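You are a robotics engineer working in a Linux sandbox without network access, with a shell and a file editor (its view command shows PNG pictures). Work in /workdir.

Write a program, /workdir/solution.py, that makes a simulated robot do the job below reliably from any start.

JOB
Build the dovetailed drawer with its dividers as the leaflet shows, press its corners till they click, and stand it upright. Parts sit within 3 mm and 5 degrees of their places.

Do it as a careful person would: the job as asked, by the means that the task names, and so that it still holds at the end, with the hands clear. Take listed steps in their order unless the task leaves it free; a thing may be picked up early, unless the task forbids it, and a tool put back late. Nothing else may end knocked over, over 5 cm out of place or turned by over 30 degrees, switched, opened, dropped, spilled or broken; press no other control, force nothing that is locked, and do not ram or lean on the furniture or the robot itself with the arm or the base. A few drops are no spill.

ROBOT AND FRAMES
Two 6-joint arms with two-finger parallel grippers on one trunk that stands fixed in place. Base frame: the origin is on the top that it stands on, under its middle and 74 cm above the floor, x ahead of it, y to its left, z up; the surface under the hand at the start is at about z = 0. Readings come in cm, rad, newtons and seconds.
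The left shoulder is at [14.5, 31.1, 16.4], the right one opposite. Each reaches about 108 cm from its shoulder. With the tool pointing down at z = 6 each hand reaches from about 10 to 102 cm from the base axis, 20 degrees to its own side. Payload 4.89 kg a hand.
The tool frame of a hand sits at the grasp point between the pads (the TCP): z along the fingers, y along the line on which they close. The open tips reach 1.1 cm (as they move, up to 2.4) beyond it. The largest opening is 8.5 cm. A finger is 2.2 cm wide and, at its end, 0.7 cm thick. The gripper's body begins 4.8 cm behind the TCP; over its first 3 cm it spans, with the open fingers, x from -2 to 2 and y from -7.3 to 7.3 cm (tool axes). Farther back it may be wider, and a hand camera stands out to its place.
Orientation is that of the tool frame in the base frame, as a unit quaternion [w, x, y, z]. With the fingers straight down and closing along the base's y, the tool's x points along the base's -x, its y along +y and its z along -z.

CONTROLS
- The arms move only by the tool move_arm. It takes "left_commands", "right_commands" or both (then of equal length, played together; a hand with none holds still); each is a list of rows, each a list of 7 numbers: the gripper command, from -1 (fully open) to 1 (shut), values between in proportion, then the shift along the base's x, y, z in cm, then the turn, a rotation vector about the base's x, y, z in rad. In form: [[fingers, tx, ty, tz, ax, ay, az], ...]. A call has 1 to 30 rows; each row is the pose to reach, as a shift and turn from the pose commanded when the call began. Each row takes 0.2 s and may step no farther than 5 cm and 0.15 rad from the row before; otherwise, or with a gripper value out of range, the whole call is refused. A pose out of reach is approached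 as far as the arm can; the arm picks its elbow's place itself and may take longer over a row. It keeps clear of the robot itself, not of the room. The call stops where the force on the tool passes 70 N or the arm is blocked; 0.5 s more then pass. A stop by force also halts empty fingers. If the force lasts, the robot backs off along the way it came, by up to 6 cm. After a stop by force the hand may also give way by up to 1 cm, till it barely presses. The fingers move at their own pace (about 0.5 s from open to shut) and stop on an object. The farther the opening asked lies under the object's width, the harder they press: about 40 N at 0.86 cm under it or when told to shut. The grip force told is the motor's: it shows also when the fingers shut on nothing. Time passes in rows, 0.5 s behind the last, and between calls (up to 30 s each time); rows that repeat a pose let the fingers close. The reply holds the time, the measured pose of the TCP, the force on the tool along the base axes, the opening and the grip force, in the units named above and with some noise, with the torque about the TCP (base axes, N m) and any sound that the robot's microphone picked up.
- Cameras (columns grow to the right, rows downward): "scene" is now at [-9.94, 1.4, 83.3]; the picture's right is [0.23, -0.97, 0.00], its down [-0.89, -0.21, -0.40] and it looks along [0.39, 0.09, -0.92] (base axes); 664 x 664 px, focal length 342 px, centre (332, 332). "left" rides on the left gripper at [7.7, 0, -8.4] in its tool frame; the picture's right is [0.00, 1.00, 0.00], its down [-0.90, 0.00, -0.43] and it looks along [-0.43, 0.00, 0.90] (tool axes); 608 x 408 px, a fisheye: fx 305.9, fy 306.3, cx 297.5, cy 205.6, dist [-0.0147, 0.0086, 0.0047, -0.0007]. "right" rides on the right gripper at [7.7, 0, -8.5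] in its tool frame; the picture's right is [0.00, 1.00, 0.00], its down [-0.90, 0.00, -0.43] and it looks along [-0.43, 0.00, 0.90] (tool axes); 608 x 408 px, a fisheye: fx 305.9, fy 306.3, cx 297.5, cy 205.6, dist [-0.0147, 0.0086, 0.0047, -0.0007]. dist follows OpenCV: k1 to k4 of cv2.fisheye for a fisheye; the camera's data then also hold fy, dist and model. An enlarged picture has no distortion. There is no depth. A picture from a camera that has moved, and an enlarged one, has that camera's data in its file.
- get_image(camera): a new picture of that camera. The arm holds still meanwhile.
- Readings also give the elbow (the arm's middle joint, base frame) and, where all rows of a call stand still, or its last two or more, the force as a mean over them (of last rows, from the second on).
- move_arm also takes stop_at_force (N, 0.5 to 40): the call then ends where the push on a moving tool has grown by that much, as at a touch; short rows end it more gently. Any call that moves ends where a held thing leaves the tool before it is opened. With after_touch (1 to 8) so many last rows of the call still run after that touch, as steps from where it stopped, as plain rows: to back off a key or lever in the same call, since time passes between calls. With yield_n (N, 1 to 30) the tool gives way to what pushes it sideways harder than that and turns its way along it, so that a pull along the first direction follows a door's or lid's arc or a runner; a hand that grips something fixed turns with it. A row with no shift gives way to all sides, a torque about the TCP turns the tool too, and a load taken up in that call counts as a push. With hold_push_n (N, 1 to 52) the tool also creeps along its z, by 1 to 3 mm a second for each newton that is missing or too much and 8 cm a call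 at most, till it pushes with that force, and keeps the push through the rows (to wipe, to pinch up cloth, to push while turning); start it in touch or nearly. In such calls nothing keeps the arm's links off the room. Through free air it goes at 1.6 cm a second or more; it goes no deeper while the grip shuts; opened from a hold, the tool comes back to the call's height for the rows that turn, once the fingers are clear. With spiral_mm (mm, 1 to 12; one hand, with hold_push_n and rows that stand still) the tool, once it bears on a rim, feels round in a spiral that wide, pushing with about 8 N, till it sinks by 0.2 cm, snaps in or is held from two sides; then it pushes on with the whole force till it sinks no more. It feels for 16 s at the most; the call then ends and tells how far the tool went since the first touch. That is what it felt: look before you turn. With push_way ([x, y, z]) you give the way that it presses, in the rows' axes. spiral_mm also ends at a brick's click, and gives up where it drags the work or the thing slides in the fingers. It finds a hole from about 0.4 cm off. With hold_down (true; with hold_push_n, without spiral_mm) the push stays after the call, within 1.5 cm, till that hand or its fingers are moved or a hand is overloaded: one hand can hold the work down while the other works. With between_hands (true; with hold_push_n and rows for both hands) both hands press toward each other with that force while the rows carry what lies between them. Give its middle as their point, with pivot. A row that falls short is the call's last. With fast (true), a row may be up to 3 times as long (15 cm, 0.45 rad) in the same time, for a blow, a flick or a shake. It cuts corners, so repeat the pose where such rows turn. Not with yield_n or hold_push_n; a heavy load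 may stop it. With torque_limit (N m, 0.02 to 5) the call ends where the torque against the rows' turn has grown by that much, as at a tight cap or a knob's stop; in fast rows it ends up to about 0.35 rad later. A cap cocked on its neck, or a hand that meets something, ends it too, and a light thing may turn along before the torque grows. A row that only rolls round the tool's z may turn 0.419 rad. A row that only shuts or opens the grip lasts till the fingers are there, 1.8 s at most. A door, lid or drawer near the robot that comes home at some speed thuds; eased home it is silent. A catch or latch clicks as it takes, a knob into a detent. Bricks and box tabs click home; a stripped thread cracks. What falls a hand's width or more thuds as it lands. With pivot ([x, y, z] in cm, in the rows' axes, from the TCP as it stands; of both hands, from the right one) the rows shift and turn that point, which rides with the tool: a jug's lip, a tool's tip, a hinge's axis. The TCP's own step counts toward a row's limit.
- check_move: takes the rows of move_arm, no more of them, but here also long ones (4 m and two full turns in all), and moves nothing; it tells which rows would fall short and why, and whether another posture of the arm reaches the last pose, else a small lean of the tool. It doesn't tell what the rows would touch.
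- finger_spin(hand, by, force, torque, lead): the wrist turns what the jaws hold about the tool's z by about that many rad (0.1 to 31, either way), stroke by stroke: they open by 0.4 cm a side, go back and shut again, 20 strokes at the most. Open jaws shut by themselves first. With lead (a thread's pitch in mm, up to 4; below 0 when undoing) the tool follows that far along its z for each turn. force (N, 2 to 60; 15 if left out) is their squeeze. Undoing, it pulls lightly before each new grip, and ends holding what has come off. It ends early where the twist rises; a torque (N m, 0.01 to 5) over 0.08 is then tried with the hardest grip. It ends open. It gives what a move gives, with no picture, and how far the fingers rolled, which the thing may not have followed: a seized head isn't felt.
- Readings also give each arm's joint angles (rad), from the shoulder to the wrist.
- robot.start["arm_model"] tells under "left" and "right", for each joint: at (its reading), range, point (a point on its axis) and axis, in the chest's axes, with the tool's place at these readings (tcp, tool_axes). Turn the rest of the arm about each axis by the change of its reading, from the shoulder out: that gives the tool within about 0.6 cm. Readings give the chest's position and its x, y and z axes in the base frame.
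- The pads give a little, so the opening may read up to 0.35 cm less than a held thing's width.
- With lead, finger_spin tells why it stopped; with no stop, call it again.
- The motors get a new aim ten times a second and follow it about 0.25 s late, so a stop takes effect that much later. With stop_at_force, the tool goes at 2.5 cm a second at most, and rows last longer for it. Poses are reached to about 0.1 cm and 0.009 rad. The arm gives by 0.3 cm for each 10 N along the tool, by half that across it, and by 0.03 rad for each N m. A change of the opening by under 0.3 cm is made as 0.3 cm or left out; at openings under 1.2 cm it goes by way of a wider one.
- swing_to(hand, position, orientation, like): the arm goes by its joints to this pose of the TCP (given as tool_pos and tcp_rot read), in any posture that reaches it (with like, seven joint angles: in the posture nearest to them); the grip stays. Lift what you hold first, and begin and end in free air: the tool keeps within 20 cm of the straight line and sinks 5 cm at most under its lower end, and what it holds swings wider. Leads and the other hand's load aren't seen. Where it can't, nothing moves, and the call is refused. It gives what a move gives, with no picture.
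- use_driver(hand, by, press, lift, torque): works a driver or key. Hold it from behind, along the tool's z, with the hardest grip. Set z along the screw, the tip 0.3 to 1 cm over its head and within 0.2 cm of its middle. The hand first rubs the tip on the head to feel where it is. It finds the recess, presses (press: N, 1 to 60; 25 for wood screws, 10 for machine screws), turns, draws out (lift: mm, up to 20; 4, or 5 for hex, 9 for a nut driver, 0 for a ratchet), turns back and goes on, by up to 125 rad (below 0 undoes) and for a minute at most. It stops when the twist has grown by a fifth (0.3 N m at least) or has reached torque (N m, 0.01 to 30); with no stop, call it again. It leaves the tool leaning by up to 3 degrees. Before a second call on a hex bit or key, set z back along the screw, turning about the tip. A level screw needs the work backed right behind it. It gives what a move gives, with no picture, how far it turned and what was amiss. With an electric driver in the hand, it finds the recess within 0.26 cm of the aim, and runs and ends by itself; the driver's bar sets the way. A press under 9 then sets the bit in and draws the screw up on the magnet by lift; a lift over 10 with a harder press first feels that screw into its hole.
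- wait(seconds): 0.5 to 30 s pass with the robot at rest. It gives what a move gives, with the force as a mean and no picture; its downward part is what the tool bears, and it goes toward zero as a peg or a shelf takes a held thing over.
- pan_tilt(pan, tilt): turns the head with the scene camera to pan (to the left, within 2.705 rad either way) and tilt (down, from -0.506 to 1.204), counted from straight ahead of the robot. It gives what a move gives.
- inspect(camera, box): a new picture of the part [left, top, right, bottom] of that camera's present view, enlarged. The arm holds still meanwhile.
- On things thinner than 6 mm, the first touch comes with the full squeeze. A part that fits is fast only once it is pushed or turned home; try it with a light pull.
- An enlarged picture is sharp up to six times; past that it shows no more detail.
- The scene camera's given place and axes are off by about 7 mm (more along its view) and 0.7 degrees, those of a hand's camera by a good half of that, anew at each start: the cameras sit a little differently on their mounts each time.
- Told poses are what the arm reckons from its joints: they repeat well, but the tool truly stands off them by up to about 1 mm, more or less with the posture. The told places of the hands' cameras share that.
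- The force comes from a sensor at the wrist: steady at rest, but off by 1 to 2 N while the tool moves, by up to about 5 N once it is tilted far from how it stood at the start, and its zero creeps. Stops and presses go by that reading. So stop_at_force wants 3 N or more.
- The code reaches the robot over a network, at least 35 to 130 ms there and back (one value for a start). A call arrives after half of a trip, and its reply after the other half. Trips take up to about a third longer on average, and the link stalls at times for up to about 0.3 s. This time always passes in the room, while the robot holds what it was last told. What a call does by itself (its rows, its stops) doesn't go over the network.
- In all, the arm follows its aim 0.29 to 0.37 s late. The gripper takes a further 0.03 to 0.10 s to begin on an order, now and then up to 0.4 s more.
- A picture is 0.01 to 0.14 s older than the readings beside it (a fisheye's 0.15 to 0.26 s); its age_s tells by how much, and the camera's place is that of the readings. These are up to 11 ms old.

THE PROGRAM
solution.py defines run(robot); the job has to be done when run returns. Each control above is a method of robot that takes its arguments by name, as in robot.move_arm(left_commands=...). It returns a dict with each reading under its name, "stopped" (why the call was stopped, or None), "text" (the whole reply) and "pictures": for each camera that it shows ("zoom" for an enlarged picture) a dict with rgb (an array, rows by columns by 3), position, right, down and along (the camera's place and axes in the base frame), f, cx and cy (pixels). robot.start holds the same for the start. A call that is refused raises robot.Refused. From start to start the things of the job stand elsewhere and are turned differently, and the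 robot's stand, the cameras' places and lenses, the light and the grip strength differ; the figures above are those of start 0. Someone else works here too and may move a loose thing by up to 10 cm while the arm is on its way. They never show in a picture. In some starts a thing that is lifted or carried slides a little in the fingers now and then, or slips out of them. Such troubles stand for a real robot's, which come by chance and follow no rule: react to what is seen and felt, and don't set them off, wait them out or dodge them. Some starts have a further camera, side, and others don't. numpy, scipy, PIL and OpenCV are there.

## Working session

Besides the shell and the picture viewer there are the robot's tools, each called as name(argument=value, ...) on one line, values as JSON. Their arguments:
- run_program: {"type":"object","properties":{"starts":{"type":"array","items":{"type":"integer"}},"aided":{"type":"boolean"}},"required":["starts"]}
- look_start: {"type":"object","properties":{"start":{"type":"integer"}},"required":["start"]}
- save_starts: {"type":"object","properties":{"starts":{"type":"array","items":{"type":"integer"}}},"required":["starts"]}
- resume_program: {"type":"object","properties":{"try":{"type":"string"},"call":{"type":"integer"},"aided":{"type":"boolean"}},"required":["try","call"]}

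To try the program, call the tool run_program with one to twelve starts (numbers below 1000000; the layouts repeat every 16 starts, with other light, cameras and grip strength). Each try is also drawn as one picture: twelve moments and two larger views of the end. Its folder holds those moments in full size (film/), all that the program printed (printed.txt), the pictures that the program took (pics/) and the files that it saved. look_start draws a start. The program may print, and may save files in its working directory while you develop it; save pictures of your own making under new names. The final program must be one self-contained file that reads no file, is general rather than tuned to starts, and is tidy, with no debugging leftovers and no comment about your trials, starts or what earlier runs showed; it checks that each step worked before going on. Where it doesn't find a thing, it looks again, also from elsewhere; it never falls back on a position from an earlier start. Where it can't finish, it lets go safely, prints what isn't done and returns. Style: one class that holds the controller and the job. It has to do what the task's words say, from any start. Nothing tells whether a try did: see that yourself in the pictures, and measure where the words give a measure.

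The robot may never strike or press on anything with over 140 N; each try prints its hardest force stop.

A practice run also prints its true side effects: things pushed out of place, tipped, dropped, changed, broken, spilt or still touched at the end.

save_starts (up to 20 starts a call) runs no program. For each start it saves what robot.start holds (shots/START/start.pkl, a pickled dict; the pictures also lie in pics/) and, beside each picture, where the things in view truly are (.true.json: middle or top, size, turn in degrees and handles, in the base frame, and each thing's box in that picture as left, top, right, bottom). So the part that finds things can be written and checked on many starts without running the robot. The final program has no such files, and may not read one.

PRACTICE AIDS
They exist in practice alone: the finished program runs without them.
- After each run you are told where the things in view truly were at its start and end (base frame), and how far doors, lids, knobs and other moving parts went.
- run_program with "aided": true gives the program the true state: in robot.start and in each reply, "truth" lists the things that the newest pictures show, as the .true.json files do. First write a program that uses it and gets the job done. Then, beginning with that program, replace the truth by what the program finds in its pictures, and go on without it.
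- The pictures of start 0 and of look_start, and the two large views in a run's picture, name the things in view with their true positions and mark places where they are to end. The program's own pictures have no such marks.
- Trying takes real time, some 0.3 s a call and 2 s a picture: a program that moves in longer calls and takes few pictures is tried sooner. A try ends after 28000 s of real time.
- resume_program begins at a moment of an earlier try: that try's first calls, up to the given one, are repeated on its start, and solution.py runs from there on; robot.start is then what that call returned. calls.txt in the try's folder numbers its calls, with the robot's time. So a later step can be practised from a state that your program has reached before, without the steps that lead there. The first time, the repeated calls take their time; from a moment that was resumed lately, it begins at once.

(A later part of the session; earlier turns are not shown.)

```bash
cd /workdir; cat src/d_robot.py src/x_collect.py
```

```text
# ---------------------------------------------------------------- the robot at work

E = np.eye(6)


class Trouble(Exception):
    """A step did not go as it should."""


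def centre(body):
    return apply(body.pose, body.shape.middle)


def corners(body):
    return apply(body.pose, body.shape.box)


class DrawerBuilder:
    def __init__(self, robot):
        self.robot, self.now = robot, robot.start
        self.arms = {hand: make_arm(robot.start, hand) for hand in HANDS}
        self.aim = {hand: self.tool(hand) for hand in HANDS}
        self.jaw = {hand: -1.0 for hand in HANDS}
        self.held = {hand: None for hand in HANDS}
        self.cameras = {hand: Record(lens=robot.start["pictures"][hand], pose=np.eye(4), told=np.eye(4),
                                     eye=inverse(self.tool(hand)) @ camera_pose(robot.start["pictures"][hand]),
                                     doubt=[0.4, 0.4, 0.7] + [0.007] * 3) for hand in HANDS}
        self.parts, self.fixtures, self.drawer, self.clicks = {}, [], None, 0

    # ------------------------------------------------------------ moving

    def tool(self, hand):
        w, x, y, z = self.now[hand + "_tcp_rot"]
        return pose(self.now[hand + "_tool_pos"], Rotation.from_quat([x, y, z, w]).as_matrix())

    def opening(self, hand):
        return self.now[hand + "_gripper_width"]

    def force(self, hand):
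        return np.array(self.now.get(hand + "_mean force", self.now[hand + "_force"]))

    def read(self, reply):
        self.now = reply
        self.clicks += str(reply.get("heard")).count("snap")
        for hand, part in self.held.items():
            if part:
                part.pose = self.tool(hand) @ part.grip

    def play(self, hand, path, guard=None):
        """Runs the tool through the poses; True if a touch of `guard` newtons ended that early."""
        options = {"stop_at_force": guard} if guard else {}
        for k in range(0, len(path), 28):
            stretch = path[k:k + 28]
            rows = [[self.jaw[hand]] + difference(self.aim[hand], tool).tolist() for tool in stretch]
            self.read(self.robot.move_arm(**{hand + "_commands": rows}, **options))
            miss = difference(stretch[-1], self.tool(hand))
            give = 0.05 * np.linalg.norm(self.force(hand))
            short = np.linalg.norm(miss[:3]) > 0.4 + give or np.linalg.norm(miss[3:]) > 0.03 + 0.1 * give
            stopped = self.now["stopped"]
            self.aim[hand] = self.tool(hand) if stopped or short else stretch[-1]
            if stopped or short:
                if guard and stopped and "left the tool" not in stopped:
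                    return True
                raise Trouble(f"the {hand} arm did not get through ({stopped or 'out of reach'})")
        return False

    def move(self, hand, goal, pace=1.0, guard=None):
        return self.play(hand, between(self.aim[hand], goal, pace) + [goal] * 2, guard)

    def fingers(self, hand, opening):
        command = float(np.clip(1 - opening / 4.25, -1, 1))
        if command != self.jaw[hand]:
            self.jaw[hand] = command
            self.play(hand, [self.aim[hand]])

    def things(self, *apart):
        return [body for body in self.fixtures + list(self.parts.values()) if all(body is not other for other in apart)]

    def arm_body(self, hand, tool):
        """An arm as an obstacle, with the distance that the robot keeps from itself."""
        sections = vars(arm_balls(self.arms[hand], joints_for(self.arms[hand], tool), self.opening(hand)))
        return Record(balls=np.vstack([balls + [0, 0, 0, 2 if name == "camera" else 4] for name, balls in sections.items()]))

    def obstacles(self, hand, *apart):
        """All that stands in this hand's way, the other arm included, but for the given parts."""
        return [self.arm_body(OTHER[hand], self.aim[OTHER[hand]])] + self.things(self.held[hand], *apart)

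    def room(self, hand, tool, bodies, opening, load=None, handled=()):
        """The least gap between the arm, with its tool at this pose, and itself or the bodies.
        The fingers may come close to those that are handled."""
        arm = self.arms[hand]
        joints = joints_for(arm, tool)
        if joints is None or (abs(joints - arm.limits.mean(1)) > np.ptp(arm.limits, axis=1) / 2 - 0.06).any():
            return -np.inf
        mine = arm_balls(arm, joints, opening)
        stiff = np.vstack([mine.wrist + [0, 0, 0, 1], mine.camera, mine.palm])
        outer, trunk = np.vstack([stiff, mine.fingers]), np.vstack([mine.root, POLE])
        if (outer[:, 2] - outer[:, 3]).min() < -0.1 or abs(np.cos(joints[4])) > 0.83 or joints[2] < 0.25:
            return -np.inf
        gaps = [gap(np.vstack([mine.wrist, mine.palm, mine.fingers]), trunk) - 4,
                gap(mine.camera, np.vstack([trunk, mine.forearm])) - 2.2]
        if load is not None:
            points = apply(tool @ load.grip, load.shape.points[::6])
            outer = np.vstack([outer, np.c_[points, np.zeros(len(points))]])
            gaps += [points[:, 2].min(), gap(outer, trunk)]
        outer = np.vstack([outer, mine.forearm])
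        for body, balls in [(body, outer) for body in bodies] + [(body, stiff) for body in handled]:
            if hasattr(body, "balls"):
                gaps.append(gap(balls, body.balls))
            else:
                gaps.append((distance(body.shape, apply(inverse(body.pose), balls[:, :3])) - balls[:, 3]).min())
        return min(gaps)

    def route(self, hand, goal, tries=400):
        """Poses that lead to the goal by the joints: detours grow from both ends till they meet."""
        arm, bodies = self.arms[hand], self.obstacles(hand)

        def room(tool):
            return min(self.room(hand, tool, bodies, self.opening(hand), self.held[hand]), tool[2, 3] - 2.4)

        def wanted(tool):
            return min(2.5, *(spare + 0.15 * np.linalg.norm(tool[:3, 3] - place) for place, spare in ends))

        def free(start, end):
            path = swing(arm, start, end)
            return all(room(tool) >= wanted(tool) for offset in (2, 0, 3, 1) for tool in path[offset::4])

        ends = [(tool[:3, 3], room(tool) - 0.3) for tool in (self.aim[hand], goal)]
        if ends[1][1] < -0.3:
            return None
        trees = [[[joints_for(arm, tool)]] for tool in (self.aim[hand], goal)]
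        dice = np.random.default_rng(0)
        for attempt in range(tries):
            mine, others = trees[attempt % 2], trees[1 - attempt % 2]
            branch = mine[dice.integers(len(mine))]
            if attempt:
                step = dice.normal([0, 0, 8, 0, 0, 0], [5, 5, 5, 0.15, 0.15, 0.15]) * dice.uniform(0.3, 1.5)
                joints = joints_for(arm, moved(posture(arm, branch[-1])[0], step))
                if joints is None or not free(branch[-1], joints):
                    continue
                branch = branch + [joints]
                mine.append(branch)
            partner = max(others, key=lambda other: posture(arm, other[-1])[0][2, 3] * dice.random())
            if free(branch[-1], partner[-1]):
                stops, path = (partner + branch[::-1]) if attempt % 2 else (branch + partner[::-1]), []
                while len(stops) > 1:
                    last = next(k for k in range(len(stops) - 1, 0, -1) if k == 1 or free(stops[0], stops[k]))
                    path += swing(arm, stops[0], stops[last])
                    stops = stops[last:]
                return path
        return None

    def travel(self, hand, goal):
        path = self.route(hand, goal)
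        if path is None:
            raise Trouble(f"there is no free way for the {hand} arm")
        self.play(hand, path + [goal] * 2)

    def parking(self, hand):
        return tool_pose((34, self.arms[hand].side * 60, 35), self.arms[hand].side * 30)

    def park(self, hand):
        if np.linalg.norm(difference(self.aim[hand], self.parking(hand))) > 0.5:
            self.travel(hand, self.parking(hand))

    # ------------------------------------------------------------ seeing

    def screens(self, tools):
        return [Record(shape=bulk(gripper_pieces(self.opening(hand))), pose=tool) for hand, tool in tools.items()]

    def view(self, hand, points, margin=10):
        """An enlarged picture of the points by a hand's camera."""
        camera = self.cameras[hand]
        lens, size = camera.lens, camera.lens["rgb"].shape[1::-1]
        local = apply(inverse(self.tool(hand) @ camera.eye @ camera.pose), points)
        radius = np.hypot(local[:, 0], local[:, 1])
        angle = np.arctan2(radius, local[:, 2])
        bent = angle * np.polyval(list(lens["dist"][::-1]) + [1], angle ** 2) / np.maximum(radius, 1e-9)
        pixels = np.clip(local[:, :2] * bent[:, None] * lens["f"] + [lens["cx"], lens["cy"]], 0, size)
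        middle, half = (pixels.max(0) + pixels.min(0)) / 2, np.maximum(np.ptp(pixels, axis=0) / 2 + margin, 50)
        box = np.clip([middle - half, middle + half], 0, size).astype(int).ravel().tolist()
        view = make_view(self.robot.inspect(camera=hand, box=box)["pictures"]["zoom"], camera, 0.01)
        view.screens = self.screens({side: self.tool(side) for side in HANDS})
        return view

    def vantage(self, hand, spots, ideals, ranges, watched=(), sweep=()):
        """Takes the hand to where its camera sees the spots from near one of the ideal directions, past all
        but the watched things and clear of the other arm's poses in `sweep`; False if there is no such place."""
        other, middle, arm = OTHER[hand], spots.mean(0), self.arms[hand]
        self.fingers(hand, 8.5)
        bodies = self.obstacles(hand) + [self.arm_body(other, tool) for tool in sweep]
        screens = self.screens({other: self.tool(other)}) + self.things(*watched)
        fingers, mount = self.screens({hand: np.eye(4)})[0].shape, inverse(self.cameras[hand].eye)
        rolls = [spin(Z, roll) @ spin(X, -9) for roll in range(0, 360, 45)]
        present, options = joints_for(arm, self.aim[hand]), []
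        for azimuth, elevation in itertools.product(range(0, 360, 15), (10, 20, 32, 45, 58, 70, 82)):
            axes = spin(Z, azimuth) @ spin(Y, 90 + elevation)
            angle = np.arccos(np.clip(max(ideals @ -axes[:3, 2]), -1, 1))
            for far, roll in itertools.product(ranges if angle < 0.7 else (), rolls):
                eye = pose(middle - far * axes[:3, 2]) @ axes @ roll
                joints, local = joints_for(arm, eye @ mount), apply(inverse(eye), spots)
                if joints is not None and (abs(local[:, :2]) < local[:, 2:] * [1.0, 0.65]).all():
                    options.append((angle + far / 50 + 0.06 * abs(joints - present).max(), eye))
        routes = 0
        for _, eye in sorted(options, key=lambda option: option[0]):
            tool = eye @ mount
            if self.room(hand, tool, bodies, 8.5) < 2 or any(
                    hidden(body.shape, body.pose, spots, eye[:3, 3]).any()
                    for body in screens + [Record(shape=fingers, pose=tool)]):
                continue
            path, routes = self.route(hand, tool, 80), routes + 1
            if path:
                self.play(hand, path + [tool] * 2)
            if path or routes == 8:
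                return bool(path)
        return False
import pickle
def run(robot):
    s=DrawerBuilder(robot)
    for h in HANDS: s.move(h,shift(z=max(0,36-s.aim[h][2,3]))@s.aim[h],2.5)
    s.fixtures=[Record(shape=bulk([block((5,120),(-120,120),(-1,20)),block((50,120),(-120,120),(0,28))]),pose=np.eye(4))]
    for h in HANDS: s.park(h)
    pics=[]; orig=robot.inspect
    def spy(**k):
        r=orig(**k); pics.append((k['camera'],r['pictures']['zoom'],{h:s.tool(h) for h in HANDS})); return r
    robot.inspect=spy
    p=robot.get_image(camera='scene')['pictures']['scene']; pics.append(('scene',p,None))
    v=make_view(p,Record(pose=np.eye(4)),1)
    grid=np.stack(np.meshgrid(np.arange(8,56,.5),np.arange(-40,45,.5),0,indexing='ij'),-1)[:,:,0]
    r,g,b=np.moveaxis(sample(v.image,project(v,grid)),2,0)
    pts=grid[(g>1.2*r)&(g>1.03*b)][:,:2]
    mat=(np.percentile(pts,2,axis=0)+np.percentile(pts,98,axis=0))/2; print('mat',mat,len(pts))
    box=project(v,block((48,80),(mat[1]-40,mat[1]+40),(0,28)))
    robot.inspect(camera='scene',box=np.clip([box.min(0),box.max(0)],0,664).astype(int).ravel().tolist())
    for h,dx,dy in (('left',0,50),('left',0,25),('left',0,0),('right',-6,-30),('right',17,-32)):
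        c=np.r_[mat+(dx,dy),0]
        ok=s.vantage(h,c+block((-13,13),(-13,13),[0]),np.array([Z]),(46,50),s.fixtures)
        print(h,ok,np.round(s.tool(h)[:3,3]),round(s.now['clock']))
        s.view(h,c+block((-20,20),(-20,20),[0]),0)
        if dy==0: s.park(h)
    pickle.dump(pics,open('survey.pkl','wb'))
```

```bash
cd /workdir; cat dev/job.py
```

```text
from base import *
np.set_printoptions(precision=3,suppress=True,linewidth=170)
I=np.eye(4)
def long_axis(part):
    return part.pose[:3, np.ptp(part.shape.box, axis=0).argmax()]
class Job(Base):
    def doubt(self, part, slide, rise, tilt, yaw):
        up = abs(part.pose[2, :3]) > 0.7
        part.doubt = np.r_[np.where(up, rise, slide), np.where(up, yaw, tilt)]
        part.told = part.pose

    def refit(self, hand, part, name=''):
        v = self.view(hand, corners(part), 20)
        self.doubt(part, .5, .02, .004, .05)
        fit([v], [part], self.things(), radii=(.35, .2, .12, .07, .05)); self.show([v], [part], name, self.things())

    def take(self, hand, part, grasp_of, opening):
        while True:
            old = part.pose
            try:
                return self.take1(hand, part, grasp_of, opening)
            except Trouble as t:
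                print('TROUBLE', t)
                if 'left the tool' not in str(t): raise
                self.held[hand] = None; part.pose = old

    def take1(self, hand, part, grasp_of, opening):
        self.fingers(hand, opening)
        self.travel(hand, shift(z=10) @ grasp_of(part))
        self.refit(hand, part, 'far')
        self.move(hand, shift(z=3) @ grasp_of(part), rest=2)
        self.refit(hand, part, 'near')
        self.move(hand, grasp_of(part), pace=.5, stop_at_force=6)
        self.fingers(hand, 0)
        part.grip = inverse(self.tool(hand)) @ part.pose; self.held[hand] = part
        self.move(hand, shift(z=4) @ self.aim[hand], pace=1, rest=2)
        v = self.view(hand, corners(part), 20); self.doubt(part, .15, .1, .015, .015)
        fit([v], [part]); self.show([v], [part], 'held')
        print('grip change', difference(self.tool(hand) @ part.grip, part.pose, part.shape.middle))
        part.grip = inverse(self.tool(hand)) @ part.pose

    def release(self, hand, opening, back=5):
        self.move(hand, self.tool(hand), pace=.3, rest=0); self.fingers(hand, opening); self.held[hand] = None
        self.move(hand, self.aim[hand] @ shift(z=-back), pace=1)

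    def look(self, hand, part, spots, name, seat=I, watched=True):
        d, views = self.drawer, []
        for h in (hand, OTHER[hand])[:1 + watched]:
            mine = [self.view(h, spot + block(*[(-3, 3)] * 3), 5) for spot in spots]
            for v in mine:
                v.stance = mine[0].stance
                v.stance.doubt = [.02] * 3 + [.0005] * 3 if h == hand else [.12] * 3 + [.003] * 3
            views += mine
        self.doubt(d, .3, .02, .003, .02)
        fit(views, [d], self.things(), radii=(.35, .2, .12))
        x, y, z = self.tool(hand)[:3, :3].T
        lever = np.cross(y, centre(part) - self.tool(hand)[:3, 3])
        slides = np.array([np.r_[x, 0, 0, 0], np.r_[z, 0, 0, 0], np.r_[lever, y]])
        results, start, drawer = [], part.pose, d.pose
        for wide in (0, 1):
            part.pose, d.pose = start, drawer
            if wide and self.held[hand]:
                search(views, part, lattice(*zip(slides, (1.2, 1.2, .16), (.2, .2, .02))), [d], blur=.25)
                search(views, part, lattice(*zip(slides, (.3, .3, .03), (.06, .06, .006))), [d], blur=.08)
            axes = abs(part.pose[:3, :3].T @ y)
            part.told, part.doubt = part.pose, np.r_[.3 - .22 * axes, .008 + .03 * axes]
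            fit(views, [part, d], self.things())
            results.append((part.share, part.pose, d.pose))
        print('shares', [round(r[0], 2) for r in results])
        _, part.pose, d.pose = max(results, key=lambda r: r[0])
        part.told = part.pose
        fit(views, [part, d], self.things(), radii=(.07, .05))
        self.show(views, [part, d], name, self.things())
        print('rel', difference(seat, inverse(d.pose) @ part.pose, part.shape.middle))
        if self.held[hand]: part.grip = inverse(self.tool(hand)) @ part.pose

    def come_down(self, hand, goal):
        """Reaches the goal with every joint coming from the same side, so that their friction tells alike."""
        arm = self.arms[hand]
        joints, above = (joints_for(arm, tool) for tool in (goal, shift(z=1) @ goal))
        start = posture(arm, above + np.where(above < joints - 0.002, -1, 1) * [0.005, 0, 0, 0.008, 0.012, 0.016])[0]
        self.play(hand, between(self.aim[hand], start, 0.7) + [start] + between(start, goal, 0.3) + [goal] * 2, tag='come')

    def align(self, hand, part, keys, height, seat=I, watched=True):
        d = self.drawer
        for k in range(4):
            self.look(hand, part, (apply(part.pose, keys) + apply(shift(z=height) @ d.pose @ seat, keys)) / 2, 'hover', seat, watched)
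            goal = shift(z=height) @ d.pose @ seat
            errors = [apply(part.pose, keys) - apply(goal, keys)]
            while (abs(errors[-1]) > [.04, .04, .15]).any() and len(errors) < 6:
                step = difference(part.pose, goal, part.shape.middle) * (1 if abs(errors[-1][:, :2]).max() > .1 else .6)
                self.come_down(hand, moved(part.pose, step, part.shape.middle) @ inverse(part.pose) @ self.aim[hand])
                errors.append(apply(part.pose, keys) - apply(goal, keys))
            print('errors', np.array(errors).reshape(len(errors), -1))
            if abs(errors[0]).max() < .3: return

    def sink(self, hand, part, seat):
        def height(): return centre(part)[2] - apply(self.drawer.pose @ seat, part.shape.middle)[2]
        for attempt in range(4):
            top = self.aim[hand]
            first = min(1.2, height())
            self.play(hand, between(top, shift(z=-first) @ top, .12) + between(shift(z=-first) @ top, shift(z=-height() - .3) @ top, .25), stop_at_force=4, tag='sink')
            print('height', height())
            if height() < .25: return True
            here = shift(z=-.12) @ self.aim[hand]
            self.play(hand, [pose(.1 * np.array([np.cos(a), np.sin(a), 0])) @ here for a in np.arange(12) * np.pi / 4] + [here], tag='wiggle')
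        return False

    def press(self, hand, limit=35):
        for k in range(10):
            self.move(hand, shift(z=-.2) @ self.aim[hand], pace=.1, rest=2, tag='press')
            if abs(self.now[hand + '_force'][2]) > limit or 'heard' in self.now: break

    def join(self, part, seat=I):
        self.members.append((part.shape, seat)); self.drawer.shape = union(self.members); del self.parts[part.name]

    def wall(self, name):
        h, p, d = 'left', self.parts[name], self.drawer
        self.take(h, p, lambda p: pinch([*(centre(p) - 1.5 * p.pose[:3, 2])[:2], .12], heading(p.pose[:3, 2]), -45, 5.6), 6.8)
        self.travel(h, shift(z=4) @ d.pose @ inverse(p.grip))
        self.move(h, shift(z=2.5) @ d.pose @ inverse(p.grip), pace=1, rest=3)
        w = WALLS[name].way
        spots = [(h, block((w * 8, w * 11), (0, 5.6), (0, 5))), (h, block((w * 2, w * 11), (0, 5.6), (0, 10)))]
        self.look(h, p, spots, 'hover')
        self.move(h, shift(z=1.3) @ d.pose @ inverse(p.grip), pace=.3, rest=4)
        self.look(h, p, spots, 'hover')
        self.move(h, shift(z=-1.5) @ self.aim[h], pace=.1, stop_at_force=5, tag='down')
        self.press(h)
        self.look(h, p, spots, 'pressed')
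        self.release(h, 7.5); self.join(p)

    def tipping(self, standing, way, start_lean, flat_at):
        """Tool poses that hold the front or back by its open edge and lay the drawer on its bottom."""
        wall = WALLS["front" if way < 0 else "back"]
        grasp = tool_pose((way * (INSIDE + wall.thick / 2), HEIGHT - 1.7, WIDTH / 2), -90, start_lean) @ shift(z=-tip_reach(1))
        drag = (flat_at - apply(standing, (0, -WIDTH / 2, 0))) * [1, 1, 0]
        return [pose(drag * k) @ standing @ spin(X, 90 * k) @ grasp for k in np.linspace(0, 1, 7)]

    def choose_site(self):
        side, front = self.parts["left side"], self.parts["front"]
        pick = pinch([*(centre(front) - 1.5 * front.pose[:3, 2])[:2], .12], heading(front.pose[:3, 2]), -45, 5.6)
        others = self.things(side, front, self.parts["back"])
        frame = union([(SHAPES[n], I) for n in ("left side", "back")])
        best, choice = -np.inf, None
        for yaw, dx, dy in itertools.product(range(-60, 61, 10), (0, 2, 4), range(-9, 10, 3)):
            site = lay('left side', self.mat + (dx, dy), yaw, I, .7)
            if (abs(corners(site)[:, :2] - self.mat) > [14.8, 13.8]).any(): continue
            value = -0.01 * abs(yaw) - 0.03 * np.linalg.norm(apply(site.pose, (0, -WIDTH / 2, 0))[:2] - self.mat)
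            rooms = [self.room("left", site.pose @ inverse(front.pose) @ pick, others, 5.6)]
            if min(rooms + [3]) + value < best: continue
            rooms.append(self.room("left", pick, [Record(shape=frame, pose=site.pose)], 6.8))
            if min(rooms + [3]) + value < best: continue
            tips = {(h, w, a): min(self.room(h, t, self.fixtures, 3) for t in self.tipping(site.pose, w, a, np.r_[self.mat, 0])[::3]) for h in HANDS for w in (1, -1) for a in (45,)}
            rooms.append(max(tips.values()))
            if min(rooms + [3]) + value > best:
                best, choice = min(rooms + [3]) + value, site
                info = (yaw, dx, dy, np.round(rooms, 1), {k: round(v, 1) for k, v in tips.items() if v > 0})
        print(*info)
        return choice.pose
```

```bash
cd /workdir; cat dev/ctl.py dev/dbg.py dev/mont.py dev/truth.py; grep -n "def lay" -A14 dev/base.py
```

```text
from geo import *
from kin import *
from models import *
import dbg
E=np.eye(6)
HANDS=("left","right")
def tip_reach(opening):
    return 2.4 - 5.7 + np.sqrt(5.7 ** 2 - max(opening / 2 - 0.63, 0) ** 2)
def gripper_pieces(opening):
    tip, half = tip_reach(opening), opening / 2
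    pieces = [block((-3.8, 3.8), (-4.3, 4.3), (-14.2, -6.3)), block((-2, 2), (-3.7, 3.7), (-6.3, -4.8))]
    for s in (-1, 1):
        root = block((-1.5, 1.5), (s * (half - 0.05), s * (half + 2.2)), [tip - 3.8])
        pieces += [np.vstack([root, block((-1.2, 1.2), (s * (half - 0.05), s * (half + 0.9)), [tip + 0.1])]),
                   np.vstack([root, block((-2, 2), (s * 0.5, s * 6.5), [-6.5])])]
    return pieces
class Ctl:
    def __init__(s, robot):
        s.robot, s.now = robot, robot.start
        s.chain = {h: make_chain(robot.start, h) for h in HANDS}
        s.aim = {h: s.tool(h) for h in HANDS}
        s.jaw = {h: -1.0 if s.now[h+'_gripper_width']>8.3 else 1.0 if s.now[h+'_grasp_force']>10 else 1-s.now[h+'_gripper_width']/4.25 for h in HANDS}
        s.mount = {h: Record(pose=np.eye(4), doubt=[.4, .4, .7] + [.007] * 3) for h in HANDS}
        s.eye = {'left': pose([7.75,0,-8.45],np.array([[0,1,0],[-0.903,0,-0.4297],[-0.4297,0,0.903]]).T)}; s.eye['right']=s.eye['left']
        s.lens = dict(f=305.9,fy=306.3,cx=297.5,cy=205.6,dist=[-0.0147, 0.0086, 0.0047, -0.0007])
        s.n=0
    def tool(s, h):
        w, x, y, z = s.now[h + "_tcp_rot"]
        return pose(s.now[h + "_tool_pos"], Rotation.from_quat([x, y, z, w]).as_matrix())
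    def log(s,h,t=''):
        r=s.now
        extra={k:v for k,v in r.items() if not k.startswith(('left_','right_','chest','head','text','pictures','clock','stopped','truth')) and 'joints allow' not in k}
        print(f"{r['clock']:6.1f} {h[0]} {t} p{r[h+'_tool_pos']} e{np.round(difference(s.aim[h],s.tool(h))*[1,1,1,1e3,1e3,1e3],2).tolist()[:3]} F{r[h+'_force']} T{r[h+'_ft_torque']} w{r[h+'_gripper_width']} g{r[h+'_grasp_force']}",r['stopped'] or '',extra or '')
    def move(s, h, *goals, pace=3.5, turn_pace=0.12, rest=0, tag='', **options):
        path, last = [], s.aim[h]
        for goal in goals:
            step = difference(last, goal)
            count = int(max(np.linalg.norm(step[:3]) / pace, np.linalg.norm(step[3:]) / turn_pace) + 0.999) or 1
            path += [moved(last, step * (i + 1) / count) for i in range(count)]
            last = goal
        path += [last] * rest
        for k in range(0, len(path), 24):
            rows = [[s.jaw[h]] + difference(s.aim[h], p).tolist() for p in path[k:k + 24]]
            s.now = s.robot.move_arm(**{h + "_commands": rows}, **options)
            s.aim[h] = path[k:k + 24][-1]
            s.log(h,tag)
            if s.now["stopped"] or (np.linalg.norm(s.aim[h][:3,3]-s.tool(h)[:3,3])>.25 and np.linalg.norm(s.now[h+'_force'])<5):
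                s.aim[h] = s.tool(h)
                return False
        return True
    def fingers(s, h, opening):
        s.jaw[h] = float(np.clip(1 - opening / 4.25, -1, 1))
        s.move(h, s.aim[h], tag='fingers')
        return s.now[h + "_gripper_width"]
    def wait(s,h,t=.5):
        s.now=s.robot.wait(seconds=t); s.log(h,'wait')
    def view(s, h, points, margin=8):
        local = apply(inverse(s.tool(h) @ s.eye[h] @ s.mount[h].pose), points)
        radius = np.hypot(local[:, 0], local[:, 1])
        angle = np.arctan2(radius, local[:, 2])
        bent = angle * np.polyval(list(s.lens["dist"][::-1]) + [1], angle ** 2) / np.maximum(radius, 1e-9)
        pixels = local[:, :2] * bent[:, None] * s.lens["f"] + [s.lens["cx"], s.lens["cy"]]
        middle, half = (pixels.max(0) + pixels.min(0)) / 2, np.maximum(np.ptp(pixels, axis=0) / 2 + margin, 50)
        box = np.clip([middle - half, middle + half], 0, [608, 408]).astype(int).ravel().tolist()
        picture = s.robot.inspect(camera=h, box=box)["pictures"]["zoom"]
        told = camera_pose(picture)
        view = make_view(picture, Record(pose=told, told=told, doubt=[.01] * 3 + [.0003] * 3), s.mount[h])
        view.screens = [Record(shape=bulk(gripper_pieces(s.now[k + "_gripper_width"])), pose=s.tool(k)) for k in HANDS]
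        return view
    def show(s,views,bodies,name='',scenery=()):
        s.n+=1
        dbg.tile([dbg.overlay(v,bodies,scenery,gain=float(np.clip(110/v.image.mean(),1,2.5))) for v in views],min(len(views),3),f'o{s.n:02d}_{name}.png')
        for b in bodies: print('   fit',s.n,name,getattr(b,'name',''),np.round(apply(b.pose,b.shape.middle),3),np.round(np.degrees(Rotation.from_matrix(b.pose[:3,:3]).as_rotvec()),2),'share %.2f'%b.share,b.seen,np.round(b.spread,3))
    def calibrate(s,h,side,yaws=(-80,0,80)):
        c=apply(side.pose,side.shape.middle); views=[]
        for place,yaw in [((0,0),y) for y in yaws]+[((-4,10 if h=='left' else -10),yaws[1]),((2,-10 if h=='left' else 6),yaws[1])]:
            s.move(h,tool_pose([c[0]+place[0],c[1]+place[1],22],yaw),rest=2)
            v=s.view(h,apply(side.pose,side.shape.box),20)
            if place!=(0,0): v.stance.doubt=[.03]*3+[.0005]*3
            probe=Record(shape=side.shape,pose=side.pose)
            search([v],probe,lattice((E[0],1.5,.25),(E[1],1.5,.25),(E[2],1,.5),(E[5],.04,.02)),blur=.3)
            v.stance.pose=side.pose@inverse(probe.pose)@v.stance.pose
            views.append(v)
        side.doubt=[2,2,.02,.004,.004,.1]
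        s.mount[h].told=np.eye(4)
        fit(views,[side],mounts=[s.mount[h]],radii=(.35,.25,.15,.1,.06))
        s.show(views,[side],'cal')
        print('mount',h,np.round(difference(np.eye(4),s.mount[h].pose),4).tolist())
        for v in views: print('  stance',np.round(difference(v.stance.told,v.stance.pose),4))
def lay(name,c,yaw,R,z):
    s=SHAPES[name]; T=spin(Z,yaw)@R; T[:3,3]=0
    m=apply(T,s.middle); T[:3,3]=np.array([c[0],c[1],z])-m
    return Record(shape=s,pose=T,name=name)
import json, numpy as np, cv2
from PIL import Image
from geo import *
def loadpic(f):
    p={k:(np.array(v) if isinstance(v,list) else v) for k,v in json.load(open(f[:-4]+'.json')).items()}
    p['rgb']=np.array(Image.open(f).convert('RGB')); return p
def overlay(view,bodies,scenery=(),k=1,gain=1.0):
    im=np.clip(view.image*gain,0,255).astype(np.uint8)
    if k!=1: im=cv2.resize(im,None,fx=k,fy=k,interpolation=cv2.INTER_CUBIC)
    cols=[(0,255,255),(255,0,255),(255,255,0),(0,255,0),(80,120,255),(255,80,80)]
    for i,b in enumerate(bodies):
        e=visible_edges(view,b,list(bodies)+list(scenery))
        for p,n,r in zip(e.pixels,e.normals,e.reach):
            t=np.array([-n[1],n[0]])*r*0.45
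            a,c=((p-t+.5)*k-.5)*16,((p+t+.5)*k-.5)*16
            cv2.line(im,tuple(a.astype(int).tolist()),tuple(c.astype(int).tolist()),cols[i%6],1,cv2.LINE_AA,4)
    return im
def tile(ims,cols,out='/workdir/pics/m.png'):
    h=max(i.shape[0] for i in ims);w=max(i.shape[1] for i in ims);rows=(len(ims)+cols-1)//cols
    M=np.zeros((rows*h,cols*w,3),np.uint8)
    for k,i in enumerate(ims): M[(k//cols)*h:(k//cols)*h+i.shape[0],(k%cols)*w:(k%cols)*w+i.shape[1]]=i
    Image.fromarray(M).save(out)
def residuals(views,body,scenery=(),radius=0.1,minn=2):
    """mean offset of each straight model edge, in cm along the model axis nearest to the picture normal"""
    out={}
    for v in views:
        e=visible_edges(v,body,scenery)
        if not len(e.points): continue
        f,t=match_edges(v,e,radius); c=lonely([e])[0]
        slant=np.einsum("ij,ij->i",e.normals,e.pixels-v.centre)/v.f
        g=np.c_[e.normals,-slant]@v.pose[:3,:3].T@body.pose[:3,:3]*e.scale[:,None]
        for i,j in enumerate(e.index):
            if t[i]<0.5 or c[i]<1: continue
            p=body.shape.points[j];d=body.shape.tangents[j];ax=int(abs(d).argmax())
            foot=p-d*(p[ax]/d[ax]) if abs(d[ax])>.999 else p.round(0)
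            a=int(abs(g[i]).argmax())
            out.setdefault(('xyz'[ax],tuple(np.round(foot,2).tolist()),'xyz'[a],round(float(np.sort(abs(g[i]))[1]/abs(g[i][a])),0)),[]).append((f[i]/g[i][a],p[a]))
    for k,l in sorted(out.items()):
        l=np.array(l)
        if len(l)>=minn: print(k,len(l),'model %.3f off %.3f sd %.3f'%(l[:,1].mean(),np.median(l[:,0]),l[:,0].std()))
import sys
from PIL import Image
def mont(files,out,cols=2,size=None):
    ims=[Image.open(f).convert('RGB') for f in files]
    if size: ims=[i.resize((size,int(size*i.height/i.width))) for i in ims]
    w=max(i.width for i in ims);h=max(i.height for i in ims)
    rows=(len(ims)+cols-1)//cols
    M=Image.new('RGB',(w*cols,h*rows))
    for k,i in enumerate(ims): M.paste(i,((k%cols)*w,(k//cols)*h))
    M.save(out)
if __name__=='__main__':
    mont(sys.argv[3:],'/workdir/pics/m.png',int(sys.argv[1]),int(sys.argv[2]) or None)
import json,glob,pickle
from base import *
MATS={0:(30.5,11.7),1:(32.5,0),2:(32,10.5),3:(30.6,.8),4:(31.4,9.4),5:(26,-4.2),6:(32.2,0),7:(32.1,0),8:(26.9,-9.8),9:(33.1,10.1),10:(30.5,18.8),11:(33,9.5),12:(33.6,-9.8),13:(31.8,0),14:(30,19.6),15:(32,.4)}
def things(n):
    out=[]
    for f in sorted(glob.glob(f'/workdir/shots/{n}/pics/*.true.json')):
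        for t in json.load(open(f))['things']:
            if not any(t['name']==u['name'] and t['centre']==u['centre'] for u in out): out.append(t)
    return out
def bodies(ts):
    I=np.eye(4); parts={}; fix=[]
    for t in sorted(ts,key=lambda t:-t['centre'][1]):
        n,c,y=t['name'],t['centre'],t['yaw']
        if n=='left drawer side': p=lay('left side',c,y,I,.7)
        elif n=='right drawer side': p=lay('right side',c,y,I,.5)
        elif n=='drawer front': p=lay('front',c,y+90,spin(Y,90),.7)
        elif n=='drawer back': p=lay('back',c,y+90,spin(Y,90),.5)
        elif n=='drawer bottom': p=lay('bottom',c,y,spin(X,1.2),9.85)
        elif 'divider' in n:
            k=n.split()[0]; p=lay(k+(' 2' if k+' 1' in parts else ' 1'),c,y,I,2.9)
        elif n=='drawer leaflet':
            fix.append(Record(shape=bulk([np.vstack([block((-21,21),(-9.65,9.65),[0]),block((-21,21),[0],[26.5])])]),pose=shift(c[0],c[1])@spin(Z,y))); continue
        else: continue
        parts[p.name]=p
    return parts,fix
if __name__=='__main__':
    for n in range(16):
        ts=things(n); print(n,MATS[n],' '.join('%s(%.0f,%.0f,%.0f)'%(t['name'].replace('drawer ','').replace(' ','')[:7],*t['centre'][:2],t['yaw']) for t in sorted(ts,key=lambda t:t['name']) if 'divider' not in t['name'] and 'pencil' not in t['name'] and 'bottom h' not in t['name']))
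242:def lay(name, c, yaw, R, z):
243-    s = SHAPES[name.rstrip(' 12')]; T = spin(Z, yaw) @ R; T[:3, 3] = 0
244-    m = apply(T, s.middle); T[:3, 3] = np.array([c[0], c[1], z]) - m
245-    return Record(shape=s, pose=T, name=name, grip=None)
246-
247-
248-import pickle
249-def save(self, name):
250-    pickle.dump({k: v for k, v in self.__dict__.items() if k not in ('robot', 'now')}, open(f'/workdir/dev/st_{name}.pkl', 'wb'))
251-def load(self, name):
252-    self.__dict__.update(pickle.load(open(f'/workdir/dev/st_{name}.pkl', 'rb')))
```

View /workdir/start0/pics/000_scene.png

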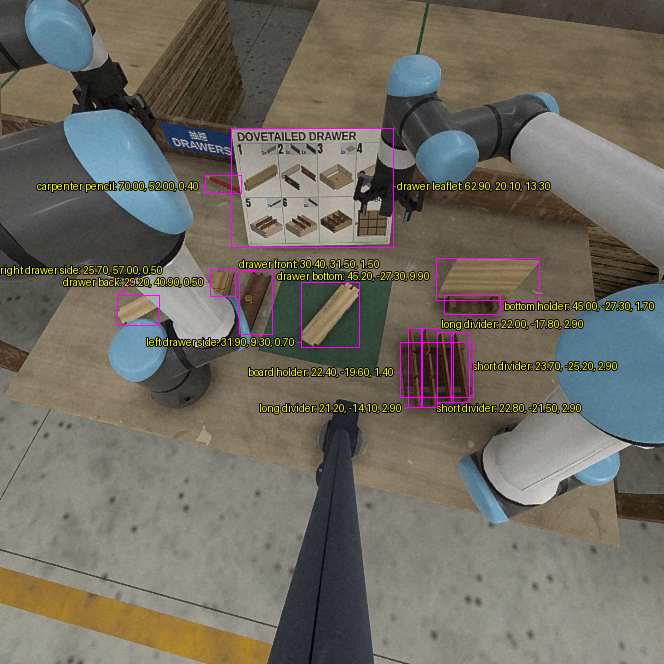

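run_program(starts=[8,9,10,11,12,13,14,15])

```text
start 8: the program ran to its end; ended at 37 s after 19 calls; force stops 0; side effects: none; picture: runs/039_start8/film.png
truly, at the start (base frame, cm): left drawer side middle [33.0, -17.6, 0.7], turned -48.0 degrees; drawer bottom middle [43.7, -47.2, 9.9], turned 92.0 degrees; long divider middle [24.2, -32.0, 2.9], turned -4.0 degrees; short divider middle [23.7, -39.6, 2.9], turned -4.0 degrees; long divider middle [24.0, -35.8, 2.9], turned -4.0 degrees; short divider middle [24.8, -43.5, 2.9], turned -4.0 degrees; drawer front middle [16.4, 10.4, 1.5], turned -88.0 degrees; drawer back middle [23.0, 19.9, 0.5], turned -93.0 degrees; right drawer side middle [25.9, 30.3, 0.5], turned 174.0 degrees; drawer leaflet middle [62.8, -11.0, 13.3], turned -97.0 degrees; bottom holder middle [43.5, -47.2, 1.7], turned 2.0 degrees; board holder middle [23.9, -37.7, 1.4], turned -94.0 degrees; carpenter pencil middle [65.0, 32.0, 0.4], turned 75.0 degrees
truly, at the end (base frame, cm): left drawer side middle [33.0, -17.6, 0.7], turned -48.0 degrees; drawer bottom middle [43.7, -47.2, 9.9], turned 92.0 degrees; long divider middle [24.2, -32.0, 2.9], turned -4.0 degrees; short divider middle [23.7, -39.6, 2.9], turned -4.0 degrees; long divider middle [24.0, -35.8, 2.9], turned -4.0 degrees; short divider middle [24.8, -43.5, 2.9], turned -4.0 degrees; drawer front middle [16.4, 10.4, 1.5], turned -88.0 degrees; drawer back middle [23.0, 19.9, 0.5], turned -93.0 degrees; right drawer side middle [25.9, 30.3, 0.5], turned 174.0 degrees; bottom holder middle [43.5, -47.2, 1.7], turned 2.0 degrees; board holder middle [23.9, -37.7, 1.4], turned -94.0 degrees
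mat [26.75 -9.75] 2956
left True [28. 44. 36.] 17
left True [32. 20. 35.] 21
left True [32. -5. 35.] 24
right True [ 27. -43.  35.] 34
right True [ 44. -42.  36.] 37

start 9: the program ran to its end; ended at 33 s after 18 calls; force stops 0; side effects: none; picture: runs/039_start9/film.png
truly, at the start (base frame, cm): left drawer side middle [30.2, 11.6, 0.7], turned 166.0 degrees; drawer bottom middle [49.0, -22.2, 9.9], turned 97.0 degrees; long divider middle [20.3, -14.4, 2.9], turned 1.0 degrees; short divider middle [20.5, -22.0, 2.9], turned 1.0 degrees; long divider middle [20.4, -18.2, 2.9], turned 1.0 degrees; short divider middle [20.5, -25.8, 2.9], turned 1.0 degrees; drawer front middle [37.6, 32.6, 1.5], turned -82.0 degrees; drawer back middle [31.9, 41.6, 0.5], turned -94.0 degrees; right drawer side middle [38.0, 52.8, 0.5], turned -163.0 degrees; drawer leaflet middle [64.3, 14.2, 13.3], turned -92.0 degrees; bottom holder middle [48.8, -22.3, 1.7], turned 7.0 degrees; carpenter pencil middle [70.0, 52.0, 0.4], turned 75.0 degrees; board holder middle [20.4, -20.1, 1.4], turned -89.0 degrees
truly, at the end (base frame, cm): left drawer side middle [30.2, 11.6, 0.7], turned 166.0 degrees; drawer bottom middle [49.0, -22.2, 9.9], turned 97.0 degrees; long divider middle [20.3, -14.4, 2.9], turned 1.0 degrees; short divider middle [20.5, -22.0, 2.9], turned 1.0 degrees; long divider middle [20.4, -18.2, 2.9], turned 1.0 degrees; short divider middle [20.5, -25.8, 2.9], turned 1.0 degrees; drawer front middle [37.6, 32.6, 1.5], turned -82.0 degrees; drawer back middle [31.9, 41.6, 0.5], turned -94.0 degrees; right drawer side middle [38.0, 52.8, 0.5], turned -163.0 degrees; bottom holder middle [48.8, -22.3, 1.7], turned 7.0 degrees
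mat [33. 10.] 2763
left True [33. 60. 36.] 15
left True [35. 42. 35.] 18
left True [39. 17. 35.] 22
right True [ 29. -27.  35.] 30
right True [ 49. -25.  36.] 33

start 10: the program ran to its end; ended at 34 s after 18 calls; force stops 0; side effects: none; picture: runs/039_start10/film.png
truly, at the start (base frame, cm): left drawer side middle [32.5, 14.3, 0.7], turned 119.0 degrees; drawer bottom middle [53.3, -12.1, 9.9], turned 118.0 degrees; long divider middle [31.9, -6.1, 2.9], turned -21.0 degrees; short divider middle [29.2, -13.2, 2.9], turned -21.0 degrees; long divider middle [30.6, -9.6, 2.9], turned -21.0 degrees; short divider middle [27.8, -16.7, 2.9], turned -21.0 degrees; drawer front middle [27.4, 42.9, 1.5], turned -83.0 degrees; drawer back middle [31.0, 54.3, 0.5], turned -86.0 degrees; right drawer side middle [25.0, 70.8, 0.5], turned -75.0 degrees; bottom holder middle [53.1, -12.2, 1.7], turned 28.0 degrees; drawer leaflet middle [61.4, 28.8, 13.3], turned -71.0 degrees; board holder middle [29.9, -11.4, 1.4], turned -111.0 degrees
truly, at the end (base frame, cm): left drawer side middle [32.5, 14.3, 0.7], turned 119.0 degrees; drawer bottom middle [53.3, -12.1, 9.9], turned 118.0 degrees; long divider middle [31.9, -6.1, 2.9], turned -21.0 degrees; short divider middle [29.2, -13.2, 2.9], turned -21.0 degrees; long divider middle [30.6, -9.6, 2.9], turned -21.0 degrees; short divider middle [27.8, -16.7, 2.9], turned -21.0 degrees; drawer front middle [27.4, 42.9, 1.5], turned -83.0 degrees; drawer back middle [31.0, 54.3, 0.5], turned -86.0 degrees; right drawer side middle [25.0, 70.8, 0.5], turned -75.0 degrees; bottom holder middle [53.1, -12.2, 1.7], turned 28.0 degrees; board holder middle [29.9, -11.4, 1.4], turned -111.0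 degrees
mat [30.5 17.5] 2150
left True [30. 67. 36.] 17
left True [32. 49. 35.] 20
left True [36. 25. 35.] 23
right True [ 30. -20.  35.] 31
right True [ 48. -22.  35.] 33

start 11: the program ran to its end; ended at 33 s after 18 calls; force stops 0; side effects: none; picture: runs/039_start11/film.png
truly, at the start (base frame, cm): left drawer side middle [39.6, 14.1, 0.7], turned -70.0 degrees; drawer bottom middle [43.7, -19.8, 9.9], turned 90.0 degrees; long divider middle [19.0, -13.3, 2.9], turned 33.0 degrees; short divider middle [23.1, -19.7, 2.9], turned 33.0 degrees; long divider middle [21.0, -16.5, 2.9], turned 33.0 degrees; short divider middle [25.2, -22.8, 2.9], turned 33.0 degrees; drawer front middle [34.0, 30.8, 1.5], turned -87.0 degrees; drawer back middle [25.6, 41.1, 0.5], turned -105.0 degrees; right drawer side middle [27.5, 59.1, 0.5], turned -87.0 degrees; drawer leaflet middle [66.6, 8.5, 13.3], turned -87.0 degrees; carpenter pencil middle [70.0, 52.0, 0.4], turned 75.0 degrees; bottom holder middle [43.5, -19.8, 1.7], turned 0.0 degrees; board holder middle [22.1, -18.1, 1.4], turned -57.0 degrees
truly, at the end (base frame, cm): left drawer side middle [39.6, 14.1, 0.7], turned -70.0 degrees; drawer bottom middle [43.7, -19.8, 9.9], turned 90.0 degrees; long divider middle [19.0, -13.3, 2.9], turned 33.0 degrees; short divider middle [23.1, -19.7, 2.9], turned 33.0 degrees; long divider middle [21.0, -16.5, 2.9], turned 33.0 degrees; short divider middle [25.2, -22.8, 2.9], turned 33.0 degrees; drawer front middle [34.0, 30.8, 1.5], turned -87.0 degrees; drawer back middle [25.6, 41.1, 0.5], turned -105.0 degrees; right drawer side middle [27.5, 59.1, 0.5], turned -87.0 degrees; bottom holder middle [43.5, -19.8, 1.7], turned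 0.0 degrees; board holder middle [22.1, -18.1, 1.4], turned -57.0 degrees
mat [32.75  9.5 ] 2826
left True [33. 60. 36.] 16
left True [34. 41. 35.] 18
left True [38. 17. 35.] 22
right True [ 29. -27.  35.] 30
right True [ 48. -26.  36.] 33

start 12: the program ran to its end; ended at 37 s after 18 calls; force stops 0; side effects: none; picture: runs/039_start12/film.png
truly, at the start (base frame, cm): left drawer side middle [46.2, -16.3, 0.7], turned -142.0 degrees; drawer bottom middle [50.9, -41.3, 9.9], turned 75.0 degrees; long divider middle [22.2, -30.2, 2.9], turned 17.0 degrees; short divider middle [24.4, -37.4, 2.9], turned 17.0 degrees; long divider middle [23.3, -33.8, 2.9], turned 17.0 degrees; short divider middle [25.5, -41.1, 2.9], turned 17.0 degrees; drawer front middle [30.7, 11.5, 1.5], turned -93.0 degrees; drawer back middle [26.6, 25.0, 0.5], turned -98.0 degrees; right drawer side middle [26.3, 36.8, 0.5], turned -16.0 degrees; drawer leaflet middle [70.1, -7.5, 13.3], turned -90.0 degrees; carpenter pencil middle [70.0, 32.0, 0.4], turned 75.0 degrees
truly, at the end (base frame, cm): left drawer side middle [46.2, -16.3, 0.7], turned -142.0 degrees; drawer bottom middle [50.9, -41.3, 9.9], turned 75.0 degrees; long divider middle [22.2, -30.2, 2.9], turned 17.0 degrees; short divider middle [24.4, -37.4, 2.9], turned 17.0 degrees; long divider middle [23.3, -33.8, 2.9], turned 17.0 degrees; short divider middle [25.5, -41.1, 2.9], turned 17.0 degrees; drawer front middle [30.7, 11.5, 1.5], turned -93.0 degrees; drawer back middle [26.6, 25.0, 0.5], turned -98.0 degrees; right drawer side middle [26.3, 36.8, 0.5], turned -16.0 degrees; bottom holder middle [50.6, -41.3, 1.7], turned -15.0 degrees; board holder middle [23.8, -35.6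, 1.4], turned -73.0 degrees
mat [33.5  -9.75] 3348
left True [33. 44. 36.] 16
left True [39. 23. 35.] 20
left True [39. -2. 35.] 23
right True [ 29. -43.  36.] 34
right True [ 50. -42.  36.] 37

start 13: the program ran to its end; ended at 34 s after 17 calls; force stops 0; side effects: none; picture: runs/039_start13/film.png
truly, at the start (base frame, cm): left drawer side middle [27.2, -8.1, 0.7], turned -54.0 degrees; drawer bottom middle [58.8, -26.8, 9.9], turned 110.0 degrees; long divider middle [25.0, -24.7, 2.9], turned 22.0 degrees; short divider middle [27.9, -31.8, 2.9], turned 22.0 degrees; long divider middle [26.5, -28.3, 2.9], turned 22.0 degrees; short divider middle [29.4, -35.3, 2.9], turned 22.0 degrees; drawer front middle [22.5, 19.6, 1.5], turned -84.0 degrees; drawer back middle [23.7, 29.5, 0.5], turned -96.0 degrees; right drawer side middle [37.8, 43.2, 0.5], turned -153.0 degrees; drawer leaflet middle [64.3, 10.7, 13.3], turned -84.0 degrees; bottom holder middle [58.6, -26.9, 1.7], turned 20.0 degrees; carpenter pencil middle [70.0, 42.0, 0.4], turned 75.0 degrees; board holder middle [27.2, -30.0, 1.4], turned -68.0 degrees
truly, at the end (base frame, cm): left drawer side middle [27.2, -8.1, 0.7], turned -54.0 degrees; drawer bottom middle [58.8, -26.8, 9.9], turned 110.0 degrees; long divider middle [25.0, -24.7, 2.9], turned 22.0 degrees; short divider middle [27.9, -31.8, 2.9], turned 22.0 degrees; long divider middle [26.5, -28.3, 2.9], turned 22.0 degrees; short divider middle [29.4, -35.3, 2.9], turned 22.0 degrees; drawer front middle [22.5, 19.6, 1.5], turned -84.0 degrees; drawer back middle [23.7, 29.5, 0.5], turned -96.0 degrees; right drawer side middle [37.8, 43.2, 0.5], turned -153.0 degrees; bottom holder middle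 [58.6, -26.9, 1.7], turned 20.0 degrees; board holder middle [27.2, -30.0, 1.4], turned -68.0 degrees
mat [31.915  0.   ] 2818
left True [32. 50. 36.] 16
left True [34. 32. 35.] 18
left True [38.  7. 35.] 22
right True [ 28. -37.  35.] 31
right True [ 48. -36.  36.] 34

start 14: the program ran to its end; ended at 33 s after 18 calls; force stops 0; side effects: none; picture: runs/039_start14/film.png
truly, at the start (base frame, cm): left drawer side middle [34.8, 12.9, 0.7], turned 162.0 degrees; drawer bottom middle [48.8, -13.2, 9.9], turned 74.0 degrees; long divider middle [20.7, 2.1, 2.9], turned -1.0 degrees; short divider middle [20.5, -5.5, 2.9], turned -1.0 degrees; long divider middle [20.6, -1.7, 2.9], turned -1.0 degrees; short divider middle [20.5, -9.3, 2.9], turned -1.0 degrees; drawer front middle [24.1, 41.5, 1.5], turned -88.0 degrees; drawer back middle [30.8, 50.7, 0.5], turned -92.0 degrees; right drawer side middle [24.8, 65.9, 0.5], turned 128.0 degrees; bottom holder middle [48.6, -13.2, 1.7], turned -16.0 degrees; board holder middle [20.6, -3.6, 1.4], turned -91.0 degrees; carpenter pencil middle [70.0, 62.0, 0.4], turned 75.0 degrees
truly, at the end (base frame, cm): left drawer side middle [34.8, 12.9, 0.7], turned 162.0 degrees; drawer bottom middle [48.8, -13.2, 9.9], turned 74.0 degrees; long divider middle [20.7, 2.1, 2.9], turned -1.0 degrees; short divider middle [20.5, -5.5, 2.9], turned -1.0 degrees; long divider middle [20.6, -1.7, 2.9], turned -1.0 degrees; short divider middle [20.5, -9.3, 2.9], turned -1.0 degrees; drawer front middle [24.1, 41.5, 1.5], turned -88.0 degrees; drawer back middle [30.8, 50.7, 0.5], turned -92.0 degrees; right drawer side middle [24.8, 65.9, 0.5], turned 128.0 degrees; bottom holder middle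 [48.6, -13.2, 1.7], turned -16.0 degrees
mat [29.75 18.25] 2132
left True [30. 68. 36.] 15
left True [32. 50. 35.] 18
left True [35. 26. 35.] 22
right True [ 29. -19.  35.] 30
right True [ 47. -21.  35.] 32

start 15: the program ran to its end; ended at 33 s after 17 calls; force stops 0; side effects: none; picture: runs/039_start15/film.png
truly, at the start (base frame, cm): left drawer side middle [34.9, -4.2, 0.7], turned -20.0 degrees; drawer bottom middle [48.2, -26.6, 9.9], turned 71.0 degrees; long divider middle [28.9, -25.0, 2.9], turned 10.0 degrees; short divider middle [30.2, -32.5, 2.9], turned 10.0 degrees; long divider middle [29.5, -28.8, 2.9], turned 10.0 degrees; short divider middle [30.8, -36.3, 2.9], turned 10.0 degrees; drawer front middle [34.4, 21.0, 1.5], turned -99.0 degrees; drawer back middle [30.0, 30.5, 0.5], turned -90.0 degrees; right drawer side middle [34.1, 45.7, 0.5], turned -65.0 degrees; drawer leaflet middle [69.5, -7.9, 13.3], turned -89.0 degrees; bottom holder middle [48.0, -26.5, 1.7], turned -19.0 degrees; carpenter pencil middle [70.0, 42.0, 0.4], turned 75.0 degrees; board holder middle [29.8, -30.7, 1.4], turned -80.0 degrees
truly, at the end (base frame, cm): left drawer side middle [34.9, -4.2, 0.7], turned -20.0 degrees; drawer bottom middle [48.2, -26.6, 9.9], turned 71.0 degrees; long divider middle [28.9, -25.0, 2.9], turned 10.0 degrees; short divider middle [30.2, -32.5, 2.9], turned 10.0 degrees; long divider middle [29.5, -28.8, 2.9], turned 10.0 degrees; short divider middle [30.8, -36.3, 2.9], turned 10.0 degrees; drawer front middle [34.4, 21.0, 1.5], turned -99.0 degrees; drawer back middle [30.0, 30.5, 0.5], turned -90.0 degrees; right drawer side middle [34.1, 45.7, 0.5], turned -65.0 degrees; bottom holder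 middle [48.0, -26.5, 1.7], turned -19.0 degrees; board holder middle [29.8, -30.7, 1.4], turned -80.0 degrees; drawer leaflet middle [69.5, -7.9, 13.3], turned -89.0 degrees
mat [31.5   0.27] 2797
left True [31. 50. 36.] 15
left True [35. 31. 35.] 18
left True [39.  6. 35.] 21
right True [ 27. -37.  35.] 30
right True [ 48. -36.  36.] 33
```

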